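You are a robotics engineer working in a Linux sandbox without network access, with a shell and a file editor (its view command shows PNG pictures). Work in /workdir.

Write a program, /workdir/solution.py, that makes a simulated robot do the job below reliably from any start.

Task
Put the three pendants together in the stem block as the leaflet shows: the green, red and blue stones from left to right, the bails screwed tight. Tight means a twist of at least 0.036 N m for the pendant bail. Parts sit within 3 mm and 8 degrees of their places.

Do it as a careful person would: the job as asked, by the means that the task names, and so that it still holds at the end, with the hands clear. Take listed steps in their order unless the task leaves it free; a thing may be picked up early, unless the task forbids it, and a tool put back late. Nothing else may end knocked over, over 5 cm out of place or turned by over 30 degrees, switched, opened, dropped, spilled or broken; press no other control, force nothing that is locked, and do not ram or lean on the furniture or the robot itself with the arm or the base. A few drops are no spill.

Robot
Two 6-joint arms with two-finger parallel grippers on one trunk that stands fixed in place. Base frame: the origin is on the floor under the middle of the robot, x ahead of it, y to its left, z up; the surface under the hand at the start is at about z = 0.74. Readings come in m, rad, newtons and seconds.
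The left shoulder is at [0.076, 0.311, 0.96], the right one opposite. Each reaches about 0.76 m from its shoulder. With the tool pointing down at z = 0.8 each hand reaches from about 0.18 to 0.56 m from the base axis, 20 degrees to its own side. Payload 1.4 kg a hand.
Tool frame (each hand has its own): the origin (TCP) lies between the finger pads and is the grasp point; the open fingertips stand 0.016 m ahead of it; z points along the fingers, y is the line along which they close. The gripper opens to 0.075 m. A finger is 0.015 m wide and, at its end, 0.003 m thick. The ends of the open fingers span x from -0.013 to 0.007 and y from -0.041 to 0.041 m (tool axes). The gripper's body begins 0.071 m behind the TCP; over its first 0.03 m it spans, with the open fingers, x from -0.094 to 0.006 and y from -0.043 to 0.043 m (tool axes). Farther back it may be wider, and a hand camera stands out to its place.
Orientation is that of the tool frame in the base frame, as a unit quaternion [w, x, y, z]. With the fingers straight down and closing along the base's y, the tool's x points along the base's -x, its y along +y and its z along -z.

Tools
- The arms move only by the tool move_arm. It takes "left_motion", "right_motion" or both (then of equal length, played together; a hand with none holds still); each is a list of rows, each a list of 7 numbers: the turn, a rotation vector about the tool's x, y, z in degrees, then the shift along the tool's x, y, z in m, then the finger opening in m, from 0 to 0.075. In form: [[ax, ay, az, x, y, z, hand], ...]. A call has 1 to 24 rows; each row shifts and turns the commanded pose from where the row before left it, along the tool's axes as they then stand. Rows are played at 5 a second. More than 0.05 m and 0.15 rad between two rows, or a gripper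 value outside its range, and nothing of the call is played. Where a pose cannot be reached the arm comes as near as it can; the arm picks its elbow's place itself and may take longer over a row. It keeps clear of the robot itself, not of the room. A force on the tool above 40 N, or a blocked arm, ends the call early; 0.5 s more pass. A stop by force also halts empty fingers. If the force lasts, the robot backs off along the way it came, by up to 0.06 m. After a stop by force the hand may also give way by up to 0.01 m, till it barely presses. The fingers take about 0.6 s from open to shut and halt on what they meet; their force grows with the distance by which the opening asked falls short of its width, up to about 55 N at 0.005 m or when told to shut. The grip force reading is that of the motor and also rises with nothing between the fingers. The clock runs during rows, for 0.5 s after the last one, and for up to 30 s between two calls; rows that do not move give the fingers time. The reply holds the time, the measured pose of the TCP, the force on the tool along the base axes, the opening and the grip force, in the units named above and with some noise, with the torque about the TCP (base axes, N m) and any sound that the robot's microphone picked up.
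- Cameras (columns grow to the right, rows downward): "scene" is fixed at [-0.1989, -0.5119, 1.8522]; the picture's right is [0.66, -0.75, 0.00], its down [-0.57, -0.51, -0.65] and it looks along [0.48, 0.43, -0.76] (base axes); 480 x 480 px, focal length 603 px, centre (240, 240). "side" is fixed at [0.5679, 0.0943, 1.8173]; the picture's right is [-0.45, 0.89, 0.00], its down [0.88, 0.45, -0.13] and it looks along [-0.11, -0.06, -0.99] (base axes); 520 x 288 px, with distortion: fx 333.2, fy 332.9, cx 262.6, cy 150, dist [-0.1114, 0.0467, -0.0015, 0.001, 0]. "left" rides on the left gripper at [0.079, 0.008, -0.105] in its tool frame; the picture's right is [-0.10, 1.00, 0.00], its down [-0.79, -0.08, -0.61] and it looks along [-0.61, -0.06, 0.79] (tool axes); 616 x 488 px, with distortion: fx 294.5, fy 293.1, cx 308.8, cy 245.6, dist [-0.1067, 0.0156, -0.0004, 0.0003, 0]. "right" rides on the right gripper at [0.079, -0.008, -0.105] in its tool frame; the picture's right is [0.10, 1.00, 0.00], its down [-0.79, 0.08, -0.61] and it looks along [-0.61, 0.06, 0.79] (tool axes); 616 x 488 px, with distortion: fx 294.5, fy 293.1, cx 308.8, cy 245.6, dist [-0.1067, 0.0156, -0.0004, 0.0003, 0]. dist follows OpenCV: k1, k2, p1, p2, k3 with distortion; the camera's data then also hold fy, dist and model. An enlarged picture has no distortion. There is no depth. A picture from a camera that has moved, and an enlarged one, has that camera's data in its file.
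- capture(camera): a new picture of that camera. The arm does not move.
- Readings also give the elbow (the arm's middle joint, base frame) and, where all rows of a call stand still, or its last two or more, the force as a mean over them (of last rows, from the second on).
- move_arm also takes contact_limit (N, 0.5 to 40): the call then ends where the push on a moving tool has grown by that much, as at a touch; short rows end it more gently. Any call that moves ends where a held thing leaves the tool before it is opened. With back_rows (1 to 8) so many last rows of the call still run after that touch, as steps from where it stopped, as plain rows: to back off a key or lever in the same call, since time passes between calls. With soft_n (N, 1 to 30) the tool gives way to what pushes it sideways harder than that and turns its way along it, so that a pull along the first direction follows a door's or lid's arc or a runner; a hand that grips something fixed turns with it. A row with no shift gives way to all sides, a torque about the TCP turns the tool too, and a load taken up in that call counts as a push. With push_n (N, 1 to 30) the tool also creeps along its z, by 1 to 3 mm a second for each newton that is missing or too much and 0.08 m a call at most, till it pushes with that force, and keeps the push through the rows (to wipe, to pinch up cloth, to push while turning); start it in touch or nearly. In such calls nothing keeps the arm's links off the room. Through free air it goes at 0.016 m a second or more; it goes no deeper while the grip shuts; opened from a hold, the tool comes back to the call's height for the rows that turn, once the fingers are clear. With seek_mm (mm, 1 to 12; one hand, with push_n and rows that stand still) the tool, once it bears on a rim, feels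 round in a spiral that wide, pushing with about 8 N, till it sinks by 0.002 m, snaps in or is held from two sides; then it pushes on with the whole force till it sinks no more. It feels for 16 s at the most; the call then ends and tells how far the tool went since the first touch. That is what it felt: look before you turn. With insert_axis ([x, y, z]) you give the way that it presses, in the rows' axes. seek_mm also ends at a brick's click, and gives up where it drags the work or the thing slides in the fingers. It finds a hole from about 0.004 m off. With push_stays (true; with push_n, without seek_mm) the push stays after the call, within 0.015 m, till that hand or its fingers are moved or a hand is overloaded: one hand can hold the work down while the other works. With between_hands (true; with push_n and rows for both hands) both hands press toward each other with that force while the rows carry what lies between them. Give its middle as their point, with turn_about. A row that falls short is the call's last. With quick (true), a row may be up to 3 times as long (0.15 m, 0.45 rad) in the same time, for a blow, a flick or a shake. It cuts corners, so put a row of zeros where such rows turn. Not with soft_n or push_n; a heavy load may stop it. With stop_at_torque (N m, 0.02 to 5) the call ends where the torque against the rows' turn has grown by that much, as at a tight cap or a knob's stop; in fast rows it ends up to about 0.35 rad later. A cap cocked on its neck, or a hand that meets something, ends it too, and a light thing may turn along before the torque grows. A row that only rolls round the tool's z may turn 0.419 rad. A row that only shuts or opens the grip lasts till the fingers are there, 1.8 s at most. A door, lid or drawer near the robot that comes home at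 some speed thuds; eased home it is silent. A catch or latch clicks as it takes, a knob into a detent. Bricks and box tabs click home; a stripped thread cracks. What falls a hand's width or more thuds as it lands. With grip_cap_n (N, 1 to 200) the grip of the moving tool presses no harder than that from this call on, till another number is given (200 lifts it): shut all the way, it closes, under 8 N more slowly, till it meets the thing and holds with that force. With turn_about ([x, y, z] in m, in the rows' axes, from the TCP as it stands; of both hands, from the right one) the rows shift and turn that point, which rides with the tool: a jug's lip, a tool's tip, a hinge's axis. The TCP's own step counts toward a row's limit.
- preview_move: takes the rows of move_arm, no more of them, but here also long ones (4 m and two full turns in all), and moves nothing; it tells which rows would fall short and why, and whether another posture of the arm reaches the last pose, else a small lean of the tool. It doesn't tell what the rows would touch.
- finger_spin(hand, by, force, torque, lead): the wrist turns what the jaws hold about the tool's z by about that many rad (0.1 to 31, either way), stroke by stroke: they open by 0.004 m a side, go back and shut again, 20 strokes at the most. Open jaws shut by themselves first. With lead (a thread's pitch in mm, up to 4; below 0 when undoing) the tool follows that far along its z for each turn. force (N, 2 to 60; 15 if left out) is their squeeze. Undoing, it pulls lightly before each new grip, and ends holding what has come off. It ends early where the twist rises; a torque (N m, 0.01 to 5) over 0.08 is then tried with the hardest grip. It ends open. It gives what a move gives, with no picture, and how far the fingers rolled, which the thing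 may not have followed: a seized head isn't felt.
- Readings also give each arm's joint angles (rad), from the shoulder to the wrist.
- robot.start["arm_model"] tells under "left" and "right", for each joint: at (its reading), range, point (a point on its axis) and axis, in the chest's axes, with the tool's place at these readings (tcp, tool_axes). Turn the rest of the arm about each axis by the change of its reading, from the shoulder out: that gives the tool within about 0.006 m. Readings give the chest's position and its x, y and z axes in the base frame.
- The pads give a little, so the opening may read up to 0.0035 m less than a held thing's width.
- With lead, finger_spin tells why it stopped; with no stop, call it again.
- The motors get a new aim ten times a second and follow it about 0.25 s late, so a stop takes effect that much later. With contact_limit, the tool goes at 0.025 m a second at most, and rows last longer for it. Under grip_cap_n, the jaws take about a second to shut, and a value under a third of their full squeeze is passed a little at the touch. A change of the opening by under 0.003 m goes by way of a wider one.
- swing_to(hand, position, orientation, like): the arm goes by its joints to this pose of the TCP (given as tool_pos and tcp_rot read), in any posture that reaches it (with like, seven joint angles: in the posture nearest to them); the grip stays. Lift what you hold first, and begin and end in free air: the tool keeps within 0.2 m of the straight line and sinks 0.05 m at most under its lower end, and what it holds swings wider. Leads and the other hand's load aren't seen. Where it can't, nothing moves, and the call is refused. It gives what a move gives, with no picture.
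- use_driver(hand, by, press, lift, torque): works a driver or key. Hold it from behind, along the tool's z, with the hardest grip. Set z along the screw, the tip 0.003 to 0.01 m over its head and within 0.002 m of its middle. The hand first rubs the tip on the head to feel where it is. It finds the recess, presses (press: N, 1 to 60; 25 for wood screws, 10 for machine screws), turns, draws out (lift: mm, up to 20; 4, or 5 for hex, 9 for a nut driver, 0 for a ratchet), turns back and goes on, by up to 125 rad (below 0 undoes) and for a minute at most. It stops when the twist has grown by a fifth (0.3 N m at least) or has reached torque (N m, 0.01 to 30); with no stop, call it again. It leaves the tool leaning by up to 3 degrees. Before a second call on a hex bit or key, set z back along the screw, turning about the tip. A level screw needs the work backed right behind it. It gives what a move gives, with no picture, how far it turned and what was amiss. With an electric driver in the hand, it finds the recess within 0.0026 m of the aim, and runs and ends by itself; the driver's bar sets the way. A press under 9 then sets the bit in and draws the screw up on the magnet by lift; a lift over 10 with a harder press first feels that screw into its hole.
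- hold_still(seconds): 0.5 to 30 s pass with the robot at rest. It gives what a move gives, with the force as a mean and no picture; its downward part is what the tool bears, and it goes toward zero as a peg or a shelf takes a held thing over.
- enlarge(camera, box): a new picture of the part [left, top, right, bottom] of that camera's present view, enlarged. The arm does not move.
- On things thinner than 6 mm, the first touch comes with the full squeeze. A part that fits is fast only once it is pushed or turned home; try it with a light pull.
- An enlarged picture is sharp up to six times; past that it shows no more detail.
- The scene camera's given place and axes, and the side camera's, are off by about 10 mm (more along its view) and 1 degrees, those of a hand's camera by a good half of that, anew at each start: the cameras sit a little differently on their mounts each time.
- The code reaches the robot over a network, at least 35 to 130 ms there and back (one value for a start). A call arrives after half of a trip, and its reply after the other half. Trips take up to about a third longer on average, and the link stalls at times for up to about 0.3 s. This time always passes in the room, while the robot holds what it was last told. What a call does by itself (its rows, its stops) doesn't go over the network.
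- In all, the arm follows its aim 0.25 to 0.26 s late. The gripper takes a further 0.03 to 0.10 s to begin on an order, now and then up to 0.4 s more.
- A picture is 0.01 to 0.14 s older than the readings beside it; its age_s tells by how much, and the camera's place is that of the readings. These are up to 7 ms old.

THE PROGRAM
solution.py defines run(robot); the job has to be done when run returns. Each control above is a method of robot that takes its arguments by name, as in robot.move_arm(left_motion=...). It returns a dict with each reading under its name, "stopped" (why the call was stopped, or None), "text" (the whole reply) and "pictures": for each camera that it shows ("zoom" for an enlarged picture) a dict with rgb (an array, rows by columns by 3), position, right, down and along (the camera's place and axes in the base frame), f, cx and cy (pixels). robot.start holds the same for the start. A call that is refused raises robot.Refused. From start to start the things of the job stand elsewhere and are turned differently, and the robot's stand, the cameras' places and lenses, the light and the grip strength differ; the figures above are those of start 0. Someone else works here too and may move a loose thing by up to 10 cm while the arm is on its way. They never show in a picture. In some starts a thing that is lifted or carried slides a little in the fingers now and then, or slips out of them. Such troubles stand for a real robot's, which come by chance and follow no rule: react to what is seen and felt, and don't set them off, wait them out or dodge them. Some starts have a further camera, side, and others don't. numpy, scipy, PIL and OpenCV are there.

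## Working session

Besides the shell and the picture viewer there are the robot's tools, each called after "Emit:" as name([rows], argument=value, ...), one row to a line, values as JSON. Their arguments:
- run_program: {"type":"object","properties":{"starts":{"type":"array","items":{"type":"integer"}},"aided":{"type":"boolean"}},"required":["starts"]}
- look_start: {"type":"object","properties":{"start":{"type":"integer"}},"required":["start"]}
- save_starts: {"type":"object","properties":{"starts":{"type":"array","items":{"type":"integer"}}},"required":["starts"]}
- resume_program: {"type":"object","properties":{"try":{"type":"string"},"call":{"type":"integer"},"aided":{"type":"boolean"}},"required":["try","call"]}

Start 0 reads:
t: 0.0
left_tool_pos: [0.2582, 0.469, 0.9623]
left_tcp_rot: [-0.002, -0.001, 1.0, 0.006]
left_force: [0.3, -0.4, -0.2]
left_torque: [0.0, 0.01, -0.03]
left_gripper_width: 0.075
left_grip_force: 0.1
left_joint angles: [-0.602, 0.087, 0.0, 1.806, 1.244, 1.583, -0.602]
left_elbow: [0.0951, 0.3241, 1.2231]
right_tool_pos: [0.3128, -0.1121, 0.9641]
right_tcp_rot: [0.0, -0.003, 1.0, 0.006]
right_force: [-1.3, -1.0, 0.4]
right_torque: [0.0, 0.0, 0.0]
right_gripper_width: 0.075
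right_grip_force: 0.0
right_joint angles: [0.56, 0.298, 0.0, 1.545, 1.292, 1.56, 0.555]
right_elbow: [0.1431, -0.2479, 1.212]
chest position: [-0.0, 0.0, 0.96]
chest axes: [[1.0, 0.0, 0.0], [0.0, 1.0, 0.0], [0.0, 0.0, 1.0]]
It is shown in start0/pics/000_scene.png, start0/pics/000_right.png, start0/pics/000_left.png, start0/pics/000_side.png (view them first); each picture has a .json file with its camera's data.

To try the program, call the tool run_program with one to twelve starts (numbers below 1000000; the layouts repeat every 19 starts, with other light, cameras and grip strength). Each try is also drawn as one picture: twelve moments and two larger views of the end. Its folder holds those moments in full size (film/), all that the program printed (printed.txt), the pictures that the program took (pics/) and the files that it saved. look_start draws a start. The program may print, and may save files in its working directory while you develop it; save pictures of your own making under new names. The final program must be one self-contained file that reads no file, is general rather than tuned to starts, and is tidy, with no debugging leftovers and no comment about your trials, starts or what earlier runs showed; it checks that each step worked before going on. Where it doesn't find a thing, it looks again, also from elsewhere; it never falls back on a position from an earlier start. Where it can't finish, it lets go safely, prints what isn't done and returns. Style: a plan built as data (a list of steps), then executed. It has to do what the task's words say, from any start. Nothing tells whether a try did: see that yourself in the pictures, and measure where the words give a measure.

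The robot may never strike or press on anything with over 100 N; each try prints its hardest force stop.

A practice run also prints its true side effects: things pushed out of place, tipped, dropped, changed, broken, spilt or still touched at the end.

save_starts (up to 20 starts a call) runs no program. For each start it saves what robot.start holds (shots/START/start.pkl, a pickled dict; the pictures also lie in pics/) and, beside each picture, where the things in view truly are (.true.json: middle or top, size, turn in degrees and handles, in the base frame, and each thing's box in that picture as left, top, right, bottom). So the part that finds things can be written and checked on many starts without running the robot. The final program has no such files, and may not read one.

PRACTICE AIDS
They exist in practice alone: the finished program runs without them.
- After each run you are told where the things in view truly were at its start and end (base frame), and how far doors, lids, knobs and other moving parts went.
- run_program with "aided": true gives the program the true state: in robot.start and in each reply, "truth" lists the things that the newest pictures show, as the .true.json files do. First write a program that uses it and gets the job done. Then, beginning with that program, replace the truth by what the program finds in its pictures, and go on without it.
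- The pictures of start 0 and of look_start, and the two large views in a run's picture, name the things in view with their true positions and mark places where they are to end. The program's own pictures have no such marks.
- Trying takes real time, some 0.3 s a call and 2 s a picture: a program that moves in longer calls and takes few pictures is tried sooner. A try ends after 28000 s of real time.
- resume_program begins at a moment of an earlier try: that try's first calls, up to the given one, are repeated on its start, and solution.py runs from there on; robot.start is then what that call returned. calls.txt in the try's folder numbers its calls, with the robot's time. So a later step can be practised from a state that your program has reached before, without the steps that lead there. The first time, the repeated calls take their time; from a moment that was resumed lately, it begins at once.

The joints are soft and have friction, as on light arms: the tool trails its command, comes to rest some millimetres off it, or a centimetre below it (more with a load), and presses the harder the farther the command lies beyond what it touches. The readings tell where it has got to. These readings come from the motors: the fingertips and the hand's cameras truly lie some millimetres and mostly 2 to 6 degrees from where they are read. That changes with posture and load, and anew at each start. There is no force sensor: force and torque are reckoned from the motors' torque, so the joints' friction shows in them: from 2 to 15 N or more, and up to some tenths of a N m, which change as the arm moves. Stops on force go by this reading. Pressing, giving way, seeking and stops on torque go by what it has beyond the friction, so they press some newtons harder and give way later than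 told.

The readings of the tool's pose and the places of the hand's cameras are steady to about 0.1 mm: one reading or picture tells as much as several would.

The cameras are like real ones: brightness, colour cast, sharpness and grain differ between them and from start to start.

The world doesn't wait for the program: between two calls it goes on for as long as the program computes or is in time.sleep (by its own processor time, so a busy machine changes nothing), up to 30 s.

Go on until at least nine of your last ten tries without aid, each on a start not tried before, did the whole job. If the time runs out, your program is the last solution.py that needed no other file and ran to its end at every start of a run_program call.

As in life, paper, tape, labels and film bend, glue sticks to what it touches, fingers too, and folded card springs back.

```bash
cd /workdir; ls -laR . | head -50; for f in start0/pics/*.json; do echo $f; cat $f; echo; done; nproc; free -g
```

```text
.:
total 16
drwxr-xr-x  4 agent agent 4096 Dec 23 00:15 .
drwxr-xr-x 22 root  root  4096 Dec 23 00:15 ..
drwxr-xr-x  2 agent agent 4096 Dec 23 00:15 pics
drwxr-xr-x  3 agent agent 4096 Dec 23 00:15 start0

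./pics:
total 8
drwxr-xr-x 2 agent agent 4096 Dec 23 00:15 .
drwxr-xr-x 4 agent agent 4096 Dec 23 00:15 ..

./start0:
total 12
drwxr-xr-x 3 agent agent 4096 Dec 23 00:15 .
drwxr-xr-x 4 agent agent 4096 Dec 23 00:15 ..
drwxr-xr-x 2 agent agent 4096 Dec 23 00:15 pics

./start0/pics:
total 1300
drwxr-xr-x 2 agent agent   4096 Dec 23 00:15 .
drwxr-xr-x 3 agent agent   4096 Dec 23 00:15 ..
-rw-r--r-- 1 agent agent    278 Jan  1  1970 000_left.json
-rw-r--r-- 1 agent agent 350896 Jan  1  1970 000_left.png
-rw-r--r-- 1 agent agent    277 Jan  1  1970 000_right.json
-rw-r--r-- 1 agent agent 372918 Jan  1  1970 000_right.png
-rw-r--r-- 1 agent agent    199 Jan  1  1970 000_scene.json
-rw-r--r-- 1 agent agent 334693 Jan  1  1970 000_scene.png
-rw-r--r-- 1 agent agent    275 Jan  1  1970 000_side.json
-rw-r--r-- 1 agent agent 239964 Jan  1  1970 000_side.png
start0/pics/000_left.json
{"position": [0.1794, 0.4755, 1.0671], "right": [0.0971, 0.9953, 0.0107], "down": [0.7899, -0.0835, 0.6075], "along": [0.6055, -0.0506, -0.7942], "f": 294.5, "cx": 308.8, "cy": 245.6, "fy": 293.1, "dist": [-0.1067, 0.0156, -0.0004, 0.0003, 0], "model": "radial", "age_s": 0.037}
start0/pics/000_right.json
{"position": [0.2337, -0.1205, 1.0677], "right": [-0.1014, 0.9948, 0.0114], "down": [0.7872, 0.0732, 0.6123], "along": [0.6083, 0.071, -0.7906], "f": 294.5, "cx": 308.8, "cy": 245.6, "fy": 293.1, "dist": [-0.1067, 0.0156, -0.0004, 0.0003, 0], "model": "radial", "age_s": 0.026}
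start0/pics/000_scene.json
{"position": [-0.1989, -0.5119, 1.8522], "right": [0.662, -0.7495, 0.0], "down": [-0.5723, -0.5056, -0.6456], "along": [0.4839, 0.4274, -0.7637], "f": 603.0, "cx": 240.0, "cy": 240.0, "age_s": 0.036}
start0/pics/000_side.json
{"position": [0.5679, 0.0943, 1.8173], "right": [-0.4532, 0.8914, 0.0], "down": [0.8842, 0.4496, -0.1266], "along": [-0.1129, -0.0574, -0.992], "f": 333.2, "cx": 262.6, "cy": 150.0, "fy": 332.9, "dist": [-0.1114, 0.0467, -0.0015, 0.001, 0], "model": "radial", "age_s": 0.023}
2
               total        used        free      shared  buff/cache   available
Mem:               3           0           3           0           0           3
Swap:              0           0           0
```

View /workdir/start0/pics/000_scene.png

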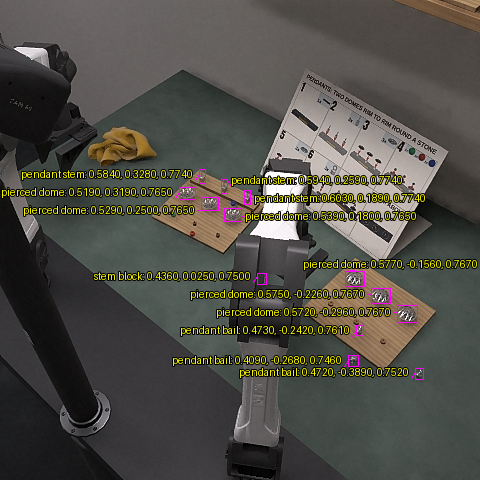

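View /workdir/start0/pics/000_right.png

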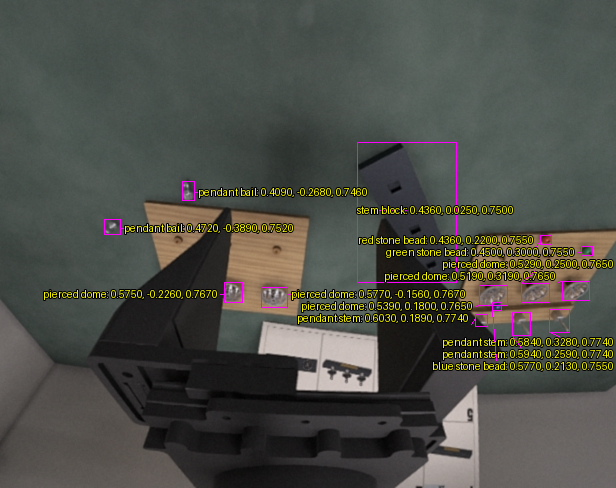

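View /workdir/start0/pics/000_left.png

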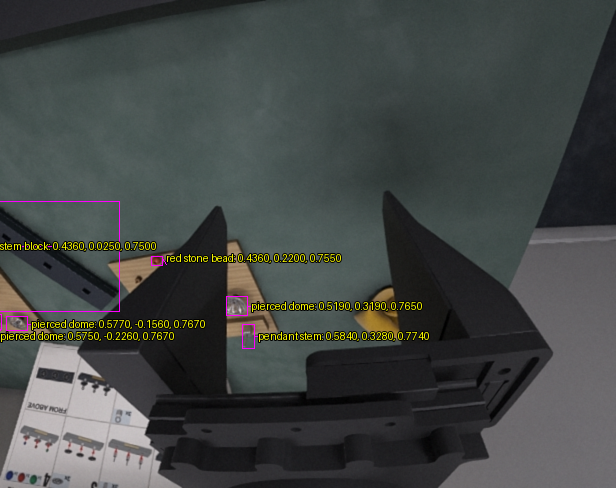

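View /workdir/start0/pics/000_side.png

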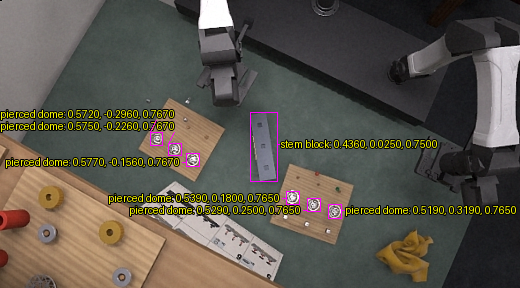

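Emit:
save_starts(starts=[0,1,2,3,4,5,6,7,8,9,10,11,12,13,14,15,16,17,18])

```text
shots/0: start.pkl, pics/000_scene.true.json, pics/000_right.true.json, pics/000_left.true.json, pics/000_side.true.json
shots/1: start.pkl, pics/000_scene.true.json, pics/000_right.true.json, pics/000_left.true.json, pics/000_side.true.json
shots/2: start.pkl, pics/000_scene.true.json, pics/000_right.true.json, pics/000_left.true.json, pics/000_side.true.json
shots/3: start.pkl, pics/000_scene.true.json, pics/000_right.true.json, pics/000_left.true.json, pics/000_side.true.json
shots/4: start.pkl, pics/000_scene.true.json, pics/000_right.true.json, pics/000_left.true.json, pics/000_side.true.json
shots/5: start.pkl, pics/000_scene.true.json, pics/000_right.true.json, pics/000_left.true.json, pics/000_side.true.json
shots/6: start.pkl, pics/000_scene.true.json, pics/000_right.true.json, pics/000_left.true.json, pics/000_side.true.json
shots/7: start.pkl, pics/000_scene.true.json, pics/000_right.true.json, pics/000_left.true.json, pics/000_side.true.json
shots/8: start.pkl, pics/000_scene.true.json, pics/000_right.true.json, pics/000_left.true.json, pics/000_side.true.json
shots/9: start.pkl, pics/000_scene.true.json, pics/000_right.true.json, pics/000_left.true.json, pics/000_side.true.json
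shots/10: start.pkl, pics/000_scene.true.json, pics/000_right.true.json, pics/000_left.true.json, pics/000_side.true.json
shots/11: start.pkl, pics/000_scene.true.json, pics/000_right.true.json, pics/000_left.true.json, pics/000_side.true.json
shots/12: start.pkl, pics/000_scene.true.json, pics/000_right.true.json, pics/000_left.true.json, pics/000_side.true.json
shots/13: start.pkl, pics/000_scene.true.json, pics/000_right.true.json, pics/000_left.true.json, pics/000_side.true.json
shots/14: start.pkl, pics/000_scene.true.json, pics/000_right.true.json, pics/000_left.true.json, pics/000_side.true.json
shots/15: start.pkl, pics/000_scene.true.json, pics/000_right.true.json, pics/000_left.true.json, pics/000_side.true.json
shots/16: start.pkl, pics/000_scene.true.json, pics/000_right.true.json, pics/000_left.true.json, pics/000_side.true.json
shots/17: start.pkl, pics/000_scene.true.json, pics/000_right.true.json, pics/000_left.true.json, pics/000_side.true.json
shots/18: start.pkl, pics/000_scene.true.json, pics/000_right.true.json, pics/000_left.true.json, pics/000_side.true.json
```

```bash
cd /workdir; cat > solution.py <<'E'
from PIL import Image
def run(robot):
    print({k:(v if k!='pictures' else list(v)) for k,v in robot.start.items()})
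    print(dir(robot))
    for i,b in enumerate([[270,60,460,250],[280,60,370,150],[360,100,455,195],[270,130,360,220],[345,165,440,260],[160,160,270,270],[320,260,440,380]]):
        r=robot.enlarge(camera='scene',box=b)
        Image.fromarray(r['pictures']['zoom']['rgb']).save(f'z{i}.png')
        print(r['text'])
E
```

```text
(no output)
```

Emit:
run_program(starts=[0], aided=true)

```text
start 0: the program ran to its end; ended at 1 s after 7 calls; force stops 0; side effects: none; picture: runs/002_start0/film.png
truly, at the start (base frame, m): stem block middle [0.436, 0.025, 0.75], turned 36.0 degrees; pendant stem middle [0.584, 0.328, 0.774], turned -82.0 degrees; pierced dome middle [0.519, 0.319, 0.765], turned -82.0 degrees; green stone bead middle [0.45, 0.3, 0.755], turned 54.0 degrees; pierced dome middle [0.577, -0.156, 0.767], turned -92.0 degrees; pendant stem middle [0.594, 0.259, 0.774], turned -82.0 degrees; pierced dome middle [0.529, 0.25, 0.765], turned -82.0 degrees; red stone bead middle [0.436, 0.22, 0.755], turned 158.0 degrees; pierced dome middle [0.575, -0.226, 0.767], turned -92.0 degrees; pendant stem middle [0.603, 0.189, 0.774], turned -82.0 degrees; pierced dome middle [0.539, 0.18, 0.765], turned -82.0 degrees; blue stone bead middle [0.577, 0.213, 0.755], turned 0.0 degrees; pierced dome middle [0.572, -0.296, 0.767], turned -92.0 degrees; pendant bail middle [0.473, -0.242, 0.761], turned 63.0 degrees; pendant bail middle [0.409, -0.268, 0.746], turned 90.0 degrees; pendant bail middle [0.472, -0.389, 0.752], turned 55.0 degrees
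truly, at the end (base frame, m): stem block middle [0.436, 0.025, 0.75], turned 36.0 degrees; pendant stem middle [0.584, 0.328, 0.774], turned -82.0 degrees; pierced dome middle [0.519, 0.319, 0.765], turned -82.0 degrees; green stone bead middle [0.45, 0.3, 0.755], turned 54.0 degrees; pierced dome middle [0.577, -0.156, 0.767], turned -92.0 degrees; pendant stem middle [0.594, 0.259, 0.774], turned -82.0 degrees; pierced dome middle [0.529, 0.25, 0.765], turned -82.0 degrees; red stone bead middle [0.436, 0.22, 0.755], turned 158.0 degrees; pierced dome middle [0.575, -0.226, 0.767], turned -92.0 degrees; pendant stem middle [0.603, 0.189, 0.774], turned -82.0 degrees; pierced dome middle [0.539, 0.18, 0.765], turned -82.0 degrees; blue stone bead middle [0.577, 0.213, 0.755], turned 0.0 degrees; pierced dome middle [0.572, -0.296, 0.767], turned -92.0 degrees; pendant bail middle [0.473, -0.242, 0.761], turned 63.0 degrees; pendant bail middle [0.409, -0.268, 0.746], turned 90.0 degrees; pendant bail middle [0.472, -0.389, 0.752], turned 55.0 degrees
'centre': [0.472, -0.389, 0.752], 'size': [0.012, 0.012, 0.024], 'yaw': 55.0, 'tilt': 0, 'foot_top_z': [0.74, 0.764]}], 'pictures': ['scene', 'right', 'left', 'side'], 'arm_model': {'left': {'at': [-0.60266, 0.08727, 0.0, 1.80589, 1.24512, 1.58249, -0.60179], 'range': [[-2.58309, 3.01942], [-1.53589, 2.05949], [0.0, 0.0], [0.03491, 3.05433], [-1.53589, 1.53589], [0.03491, 3.10669], [-2.05949, 2.05949]], 'point': [[0.06, 0.3, -0.0409], [0.0765, 0.3113, 0.0], [0.0765, 0.3113, 0.0], [0.0954, 0.3243, 0.263], [0.3025, 0.4669, 0.2423], [0.3353, 0.4894, 0.1685], [0.3026, 0.4674, 0.133]], 'axis': [[0.0, 0.0, -1.0], [-0.5669, 0.8238, 0.0], [0.0, 0.0, 0.0], [-0.5669, 0.8238, 0.0], [-0.5669, 0.8238, 0.0], [0.8238, 0.5669, 0.0035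], [0.0037, -0.0116, 0.9999]], 'slides': [False, False, False, False, False, False, False], 'tcp': [0.2581, 0.4689, 0.0022], 'tool_axes': [[-1.0, -0.0009, 0.0037], [-0.0009, 0.9999, 0.0116], [-0.0037, 0.0116, -0.9999]]}, 'right': {'at': [0.5599, 0.29897, 0.0, 1.54427, 1.29242, 1.56085, 0.55536], 'range': [[-2.58309, 3.01942], [-1.53589, 2.05949], [0.0, 0.0], [0.03491, 3.05433], [-1.53589, 1.53589], [0.03491, 3.10669], [-2.05949, 2.05949]], 'point': [[0.06, -0.3, -0.0409], [0.0769, -0.2894, 0.0], [0.0769, -0.2894, 0.0], [0.1428, -0.2481, 0.2523], [0.3564, -0.1142, 0.2442], [0.3903, -0.093, 0.1704], [0.3568, -0.1136, 0.1349]], 'axis': [[0.0, 0.0, 1.0], [-0.531, 0.8474, 0.0], [0.0, 0.0, 0.0], [-0.531, 0.8474, 0.0], [-0.531, 0.8474, 0.0], [-0.8473, -0.531, -0.0061], [-0.0001, 0.0116, -0.9999]], 'slides': [False, False, False, False, False, False, False], 'tcp': [0.3128, -0.1122, 0.0039], 'tool_axes': [[-1.0, -0.0045, 0.0001], [-0.0045, 0.9999, 0.0116], [-0.0001, 0.0116, -0.9999]]}}}
['Refused', '__class__', '__delattr__', '__dict__', '__dir__', '__doc__', '__eq__', '__firstlineno__', '__format__', '__ge__', '__getattr__', '__getattribute__', '__getstate__', '__gt__', '__hash__', '__init__', '__init_subclass__', '__le__', '__lt__', '__module__', '__ne__', '__new__', '__reduce__', '__reduce_ex__', '__repr__', '__setattr__', '__sizeof__', '__static_attributes__', '__str__', '__subclasshook__', '__weakref__', '_answer', '_n', 'start']
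2.53 times; it has an f, cx and cy of its own
5.33 times; it has an f, cx and cy of its own
5.05 times; it has an f, cx and cy of its own
5.33 times; it has an f, cx and cy of its own
5.05 times; it has an f, cx and cy of its own
4.36 times; it has an f, cx and cy of its own
4.00 times; it has an f, cx and cy of its own
```

```bash
cd /workdir; ls -R runs/002_start0; cat runs/002_start0/printed.txt | head -c 7000; echo; cat runs/002_start0/calls.txt; cat shots/0/pics/000_scene.true.json
```

```text
runs/002_start0:
calls.txt
film
film.png
pics
printed.txt
solution.py
z0.png
z1.png
z2.png
z3.png
z4.png
z5.png
z6.png

runs/002_start0/film:
00_0s.png
01_0s.png
02_0s.png
03_0s.png
04_0s.png
05_0s.png
06_1s.png
07_1s.png
08_1s.png
09_1s.png
10_1s.png
11_1s.png

runs/002_start0/pics:
000_left.json
000_left.png
000_right.json
000_right.png
000_scene.json
000_scene.png
000_side.json
000_side.png
001_zoom.json
001_zoom.png
002_zoom.json
002_zoom.png
003_zoom.json
003_zoom.png
004_zoom.json
004_zoom.png
005_zoom.json
005_zoom.png
006_zoom.json
006_zoom.png
007_zoom.json
007_zoom.png
{'stopped': None, 'text': 't: 0.0\nleft_tool_pos: [0.2582, 0.469, 0.9623]\nleft_tcp_rot: [-0.002, -0.001, 1.0, 0.006]\nleft_force: [0.3, -0.4, -0.2]\nleft_torque: [0.0, 0.01, -0.03]\nleft_gripper_width: 0.075\nleft_grip_force: 0.1\nleft_joint angles: [-0.602, 0.087, 0.0, 1.806, 1.244, 1.583, -0.602]\nleft_elbow: [0.0951, 0.3241, 1.2231]\nright_tool_pos: [0.3128, -0.1121, 0.9641]\nright_tcp_rot: [0.0, -0.003, 1.0, 0.006]\nright_force: [-1.3, -1.0, 0.4]\nright_torque: [0.0, 0.0, 0.0]\nright_gripper_width: 0.075\nright_grip_force: 0.0\nright_joint angles: [0.56, 0.298, 0.0, 1.545, 1.292, 1.56, 0.555]\nright_elbow: [0.1431, -0.2479, 1.212]\nchest position: [-0.0, 0.0, 0.96]\nchest axes: [[1.0, 0.0, 0.0],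 [0.0, 1.0, 0.0], [0.0, 0.0, 1.0]]', 't': 0.0, 'left_tool_pos': [0.2582, 0.469, 0.9623], 'left_tcp_rot': [-0.002, -0.001, 1.0, 0.006], 'left_force': [0.3, -0.4, -0.2], 'left_torque': [0.0, 0.01, -0.03], 'left_gripper_width': 0.075, 'left_grip_force': 0.1, 'left_joint angles': [-0.602, 0.087, 0.0, 1.806, 1.244, 1.583, -0.602], 'left_elbow': [0.0951, 0.3241, 1.2231], 'right_tool_pos': [0.3128, -0.1121, 0.9641], 'right_tcp_rot': [0.0, -0.003, 1.0, 0.006], 'right_force': [-1.3, -1.0, 0.4], 'right_torque': [0.0, 0.0, 0.0], 'right_gripper_width': 0.075, 'right_grip_force': 0.0, 'right_joint angles': [0.56, 0.298, 0.0, 1.545, 1.292, 1.56, 0.555], 'right_elbow': [0.1431, -0.2479, 1.212], 'chest position': [-0.0, 0.0, 0.96], 'chest axes': [[1.0, 0.0, 0.0], [0.0, 1.0, 0.0], [0.0, 0.0, 1.0]], 'truth': [{'name': 'stem block', 'centre': [0.436, 0.025, 0.75], 'size': [0.22, 0.055, 0.02], 'yaw': 36.0, 'tilt': 0, 'foot_top_z': [0.74, 0.76]}, {'name': 'pendant stem', 'centre': [0.584, 0.328, 0.774], 'size': [0.012, 0.012, 0.05], 'yaw': -82.0, 'tilt': 0, 'foot_top_z': [0.749, 0.799]}, {'name': 'pierced dome', 'centre': [0.519, 0.319, 0.765], 'size': [0.04, 0.04, 0.009], 'yaw': -82.0, 'tilt': 180, 'foot_top_z': [0.761, 0.77]}, {'name': 'green stone bead', 'centre': [0.45, 0.3, 0.755], 'size': [0.013, 0.013, 0.013], 'yaw': 54.0, 'tilt': 2, 'foot_top_z': [0.749, 0.762]}, {'name': 'pierced dome', 'centre': [0.577, -0.156, 0.767], 'size': [0.04, 0.04, 0.009], 'yaw': -92.0, 'tilt': 0, 'foot_top_z': [0.762, 0.771]}, {'name': 'pendant stem', 'centre': [0.594, 0.259, 0.774], 'size': [0.012, 0.012, 0.05], 'yaw': -82.0, 'tilt': 0, 'foot_top_z': [0.749, 0.799]}, {'name': 'pierced dome', 'centre': [0.529, 0.25, 0.765], 'size': [0.04, 0.04, 0.009], 'yaw': -82.0, 'tilt': 180, 'foot_top_z': [0.761, 0.77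]}, {'name': 'red stone bead', 'centre': [0.436, 0.22, 0.755], 'size': [0.013, 0.013, 0.013], 'yaw': 158.0, 'tilt': 0, 'foot_top_z': [0.749, 0.762]}, {'name': 'pierced dome', 'centre': [0.575, -0.226, 0.767], 'size': [0.04, 0.04, 0.009], 'yaw': -92.0, 'tilt': 0, 'foot_top_z': [0.762, 0.771]}, {'name': 'pendant stem', 'centre': [0.603, 0.189, 0.774], 'size': [0.012, 0.012, 0.05], 'yaw': -82.0, 'tilt': 0, 'foot_top_z': [0.749, 0.799]}, {'name': 'pierced dome', 'centre': [0.539, 0.18, 0.765], 'size': [0.04, 0.04, 0.009], 'yaw': -82.0, 'tilt': 180, 'foot_top_z': [0.761, 0.77]}, {'name': 'blue stone bead', 'centre': [0.577, 0.213, 0.755], 'size': [0.013, 0.013, 0.013], 'yaw': 0.0, 'tilt': 0, 'foot_top_z': [0.749, 0.762]}, {'name': 'pierced dome', 'centre': [0.572, -0.296, 0.767], 'size': [0.04, 0.04, 0.009], 'yaw': -92.0, 'tilt': 0, 'foot_top_z': [0.762, 0.771]}, {'name': 'pendant bail', 'centre': [0.473, -0.242, 0.761], 'size': [0.012, 0.012, 0.024], 'yaw': 63.0, 'tilt': 0, 'foot_top_z': [0.749, 0.773]}, {'name': 'pendant bail', 'centre': [0.409, -0.268, 0.746], 'size': [0.012, 0.012, 0.024], 'yaw': 90.0, 'tilt': 89, 'foot_top_z': [0.737, 0.755]}, {'name': 'pendant bail', 'centre': [0.472, -0.389, 0.752], 'size': [0.012, 0.012, 0.024], 'yaw': 55.0, 'tilt': 0, 'foot_top_z': [0.74, 0.764]}], 'pictures': ['scene', 'right', 'left', 'side'], 'arm_model': {'left': {'at': [-0.60266, 0.08727, 0.0, 1.80589, 1.24512, 1.58249, -0.60179], 'range': [[-2.58309, 3.01942], [-1.53589, 2.05949], [0.0, 0.0], [0.03491, 3.05433], [-1.53589, 1.53589], [0.03491, 3.10669], [-2.05949, 2.05949]], 'point': [[0.06, 0.3, -0.0409], [0.0765, 0.3113, 0.0], [0.0765, 0.3113, 0.0], [0.0954, 0.3243, 0.263], [0.3025, 0.4669, 0.2423], [0.3353, 0.4894, 0.1685], [0.3026, 0.4674, 0.133]], 'axis': [[0.0, 0.0, -1.0],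 [-0.5669, 0.8238, 0.0], [0.0, 0.0, 0.0], [-0.5669, 0.8238, 0.0], [-0.5669, 0.8238, 0.0], [0.8238, 0.5669, 0.0035], [0.0037, -0.0116, 0.9999]], 'slides': [False, False, False, False, False, False, False], 'tcp': [0.2581, 0.4689, 0.0022], 'tool_axes': [[-1.0, -0.0009, 0.0037], [-0.0009, 0.9999, 0.0116], [-0.0037, 0.0116, -0.9999]]}, 'right': {'at': [0.5599, 0.29897, 0.0, 1.54427, 1.29242, 1.56085, 0.55536], 'range': [[-2.58309, 3.01942], [-1.53589, 2.05949], [0.0, 0.0], [0.03491, 3.05433], [-1.53589, 1.53589], [0.03491, 3.10669], [-2.05949, 2.05949]], 'point': [[0.06, -0.3, -0.0409], [0.0769, -0.2894, 0.0], [0.0769, -0.2894, 0.0], [0.1428, -0.2481, 0.2523], [0.3564, -0.1142, 0.2442], [0.3903, -0.093, 0.1704], [0.3568, -0.1136, 0.1349]], 'axis': [[0.0, 0.0, 1.0], [-0.531, 0.8474, 0.0], [0.0, 0.0, 0.0], [-0.531, 0.8474, 0.0], [-0.531, 0.8474, 0.0], [-0.8473, -0.531, -0.0061], [-0.0001, 0.0116, -0.9999]], 'slides': [False, False, False, False, False, False, False], 'tcp': [0.3128, -0.1122, 0.0039], 'tool_axes': [[-1.0, -0.0045, 0.0001], [-0.0045, 0.9999, 0.0116], [-0.0001, 0.0116, -0.9999]]}}}
['Refused', '__class__', '__delattr__', '__dict__', '__dir__', '__doc__', '__eq__', '__firstlineno__', '__format__', '__ge__', '__getattr__', '__getattribute__', '__getstate__', '__gt__', '__hash__', '__init__', '__init_subclass__', '__le__', '__lt__', '__module__', '__ne__', '__new__', '__reduce__', '__reduce_ex__', '__repr__', '__setattr__', '__sizeof__', '__static_attributes__', '__str__', '__subclasshook__', '__weakref__', '_answer', '_n', 'start']
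2.53 times; it has an f, cx and cy of its own
5.33 times; it has an f, cx and cy of its own
5.05 times; it has an f, cx and cy of its own
5.33 times; it has an f, cx and cy of its own
5.05 times; it has an f, cx and cy of its own
4.36 times; it has an f, cx and cy of its own
4.00 times; it has an f, cx and cy of its own

1 0.1 s enlarge
2 0.2 s enlarge
3 0.5 s enlarge
4 0.7 s enlarge
5 0.8 s enlarge
6 1.0 s enlarge
7 1.2 s enlarge
{"time_s": 0.0, "things": [{"name": "stem block", "centre": [0.436, 0.025, 0.75], "size": [0.22, 0.055, 0.02], "yaw": 36.0, "tilt": 0, "foot_top_z": [0.74, 0.76], "box": [257, 273, 266, 284]}, {"name": "pendant stem", "centre": [0.584, 0.328, 0.774], "size": [0.012, 0.012, 0.05], "yaw": -82.0, "tilt": 0, "foot_top_z": [0.749, 0.799], "box": [199, 169, 205, 183]}, {"name": "pierced dome", "centre": [0.519, 0.319, 0.765], "size": [0.04, 0.04, 0.009], "yaw": -82.0, "tilt": 180, "foot_top_z": [0.761, 0.77], "box": [179, 187, 195, 199]}, {"name": "green stone bead", "centre": [0.45, 0.3, 0.755], "size": [0.013, 0.013, 0.013], "yaw": 54.0, "tilt": 2, "foot_top_z": [0.749, 0.762]}, {"name": "pierced dome", "centre": [0.577, -0.156, 0.767], "size": [0.04, 0.04, 0.009], "yaw": -92.0, "tilt": 0, "foot_top_z": [0.762, 0.771], "box": [345, 271, 364, 286]}, {"name": "pendant stem", "centre": [0.594, 0.259, 0.774], "size": [0.012, 0.012, 0.05], "yaw": -82.0, "tilt": 0, "foot_top_z": [0.749, 0.799], "box": [221, 179, 227, 193]}, {"name": "pierced dome", "centre": [0.529, 0.25, 0.765], "size": [0.04, 0.04, 0.009], "yaw": -82.0, "tilt": 180, "foot_top_z": [0.761, 0.77], "box": [201, 197, 218, 210]}, {"name": "red stone bead", "centre": [0.436, 0.22, 0.755], "size": [0.013, 0.013, 0.013], "yaw": 158.0, "tilt": 0, "foot_top_z": [0.749, 0.762]}, {"name": "pierced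 dome", "centre": [0.575, -0.226, 0.767], "size": [0.04, 0.04, 0.009], "yaw": -92.0, "tilt": 0, "foot_top_z": [0.762, 0.771], "box": [371, 288, 390, 303]}, {"name": "pendant stem", "centre": [0.603, 0.189, 0.774], "size": [0.012, 0.012, 0.05], "yaw": -82.0, "tilt": 0, "foot_top_z": [0.749, 0.799], "box": [244, 190, 250, 204]}, {"name": "pierced dome", "centre": [0.539, 0.18, 0.765], "size": [0.04, 0.04, 0.009], "yaw": -82.0, "tilt": 180, "foot_top_z": [0.761, 0.77], "box": [224, 208, 241, 221]}, {"name": "blue stone bead", "centre": [0.577, 0.213, 0.755], "size": [0.013, 0.013, 0.013], "yaw": 0.0, "tilt": 0, "foot_top_z": [0.749, 0.762]}, {"name": "pierced dome", "centre": [0.572, -0.296, 0.767], "size": [0.04, 0.04, 0.009], "yaw": -92.0, "tilt": 0, "foot_top_z": [0.762, 0.771], "box": [397, 305, 417, 322]}, {"name": "pendant bail", "centre": [0.473, -0.242, 0.761], "size": [0.012, 0.012, 0.024], "yaw": 63.0, "tilt": 0, "foot_top_z": [0.749, 0.773], "box": [356, 325, 363, 335]}, {"name": "pendant bail", "centre": [0.409, -0.268, 0.746], "size": [0.012, 0.012, 0.024], "yaw": 90.0, "tilt": 89, "foot_top_z": [0.737, 0.755], "box": [348, 355, 358, 366]}, {"name": "pendant bail", "centre": [0.472, -0.389, 0.752], "size": [0.012, 0.012, 0.024], "yaw": 55.0, "tilt": 0, "foot_top_z": [0.74, 0.764], "box": [415, 368, 423, 379]}]}
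```

View /workdir/runs/002_start0/film.png

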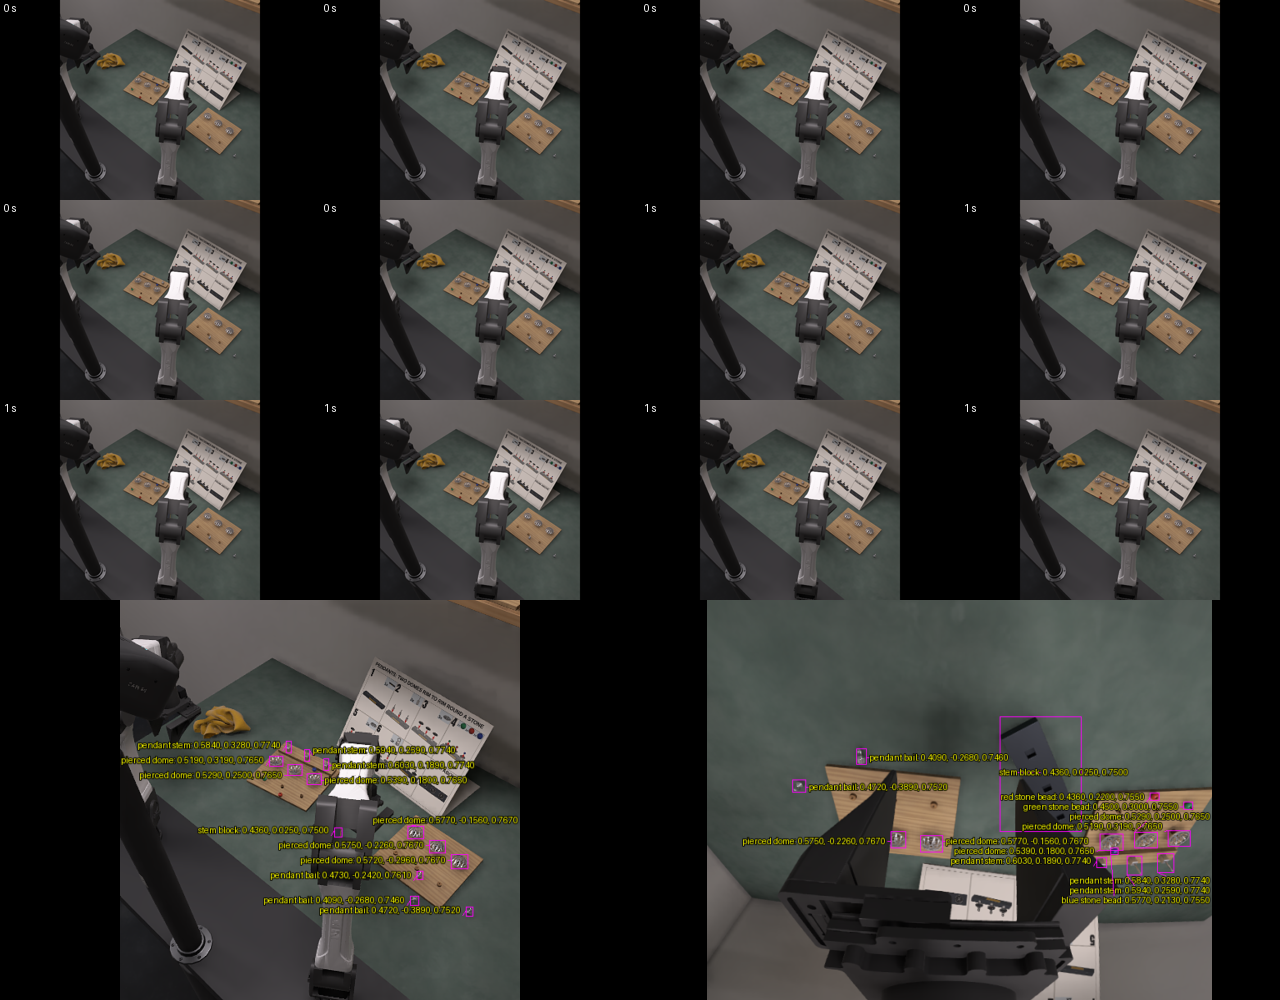

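```bash
cd /workdir; mkdir -p tools tmp; cat > tools/mont.py <<'E'
import sys
from PIL import Image, ImageDraw
def mont(files,out,cols=3,w=None,label=True):
    ims=[Image.open(f).convert('RGB') if isinstance(f,str) else (f if isinstance(f,Image.Image) else Image.fromarray(f)) for f in files]
    if w: ims=[i.resize((w,int(i.height*w/i.width)),Image.LANCZOS) for i in ims]
    W=max(i.width for i in ims);H=max(i.height for i in ims)
    rows=(len(ims)+cols-1)//cols
    o=Image.new('RGB',(W*min(cols,len(ims)),H*rows))
    d=ImageDraw.Draw(o)
    for k,i in enumerate(ims):
        o.paste(i,((k%cols)*W,(k//cols)*H))
        if label and isinstance(files[k],str): d.text(((k%cols)*W+3,(k//cols)*H+3),'/'.join(files[k].split('/')[-3:]),fill=(255,255,0))
    o.save(out)
if __name__=='__main__':
    mont(sys.argv[4:],sys.argv[1],int(sys.argv[2]),int(sys.argv[3]) or None)
E
python tools/mont.py tmp/m.png 3 0 runs/002_start0/z{1,2,5,3,4,6}.png; python -c "
import cv2,scipy,numpy,sys;print(cv2.__version__,scipy.__version__,numpy.__version__,sys.version)"; pip list 2>/dev/null | head -40; which gcc g++ cc
```

```text
4.12.0 1.16.1 2.3.5 3.13.15 (main, Aug  5 2026, 12:25:43) [GCC 15.3.0]which: no gcc in (/usr/local/sbin:/usr/local/bin:/usr/sbin:/usr/bin:/sbin:/bin)
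which: no g++ in (/usr/local/sbin:/usr/local/bin:/usr/sbin:/usr/bin:/sbin:/bin)
which: no cc in (/usr/local/sbin:/usr/local/bin:/usr/sbin:/usr/bin:/sbin:/bin)
```

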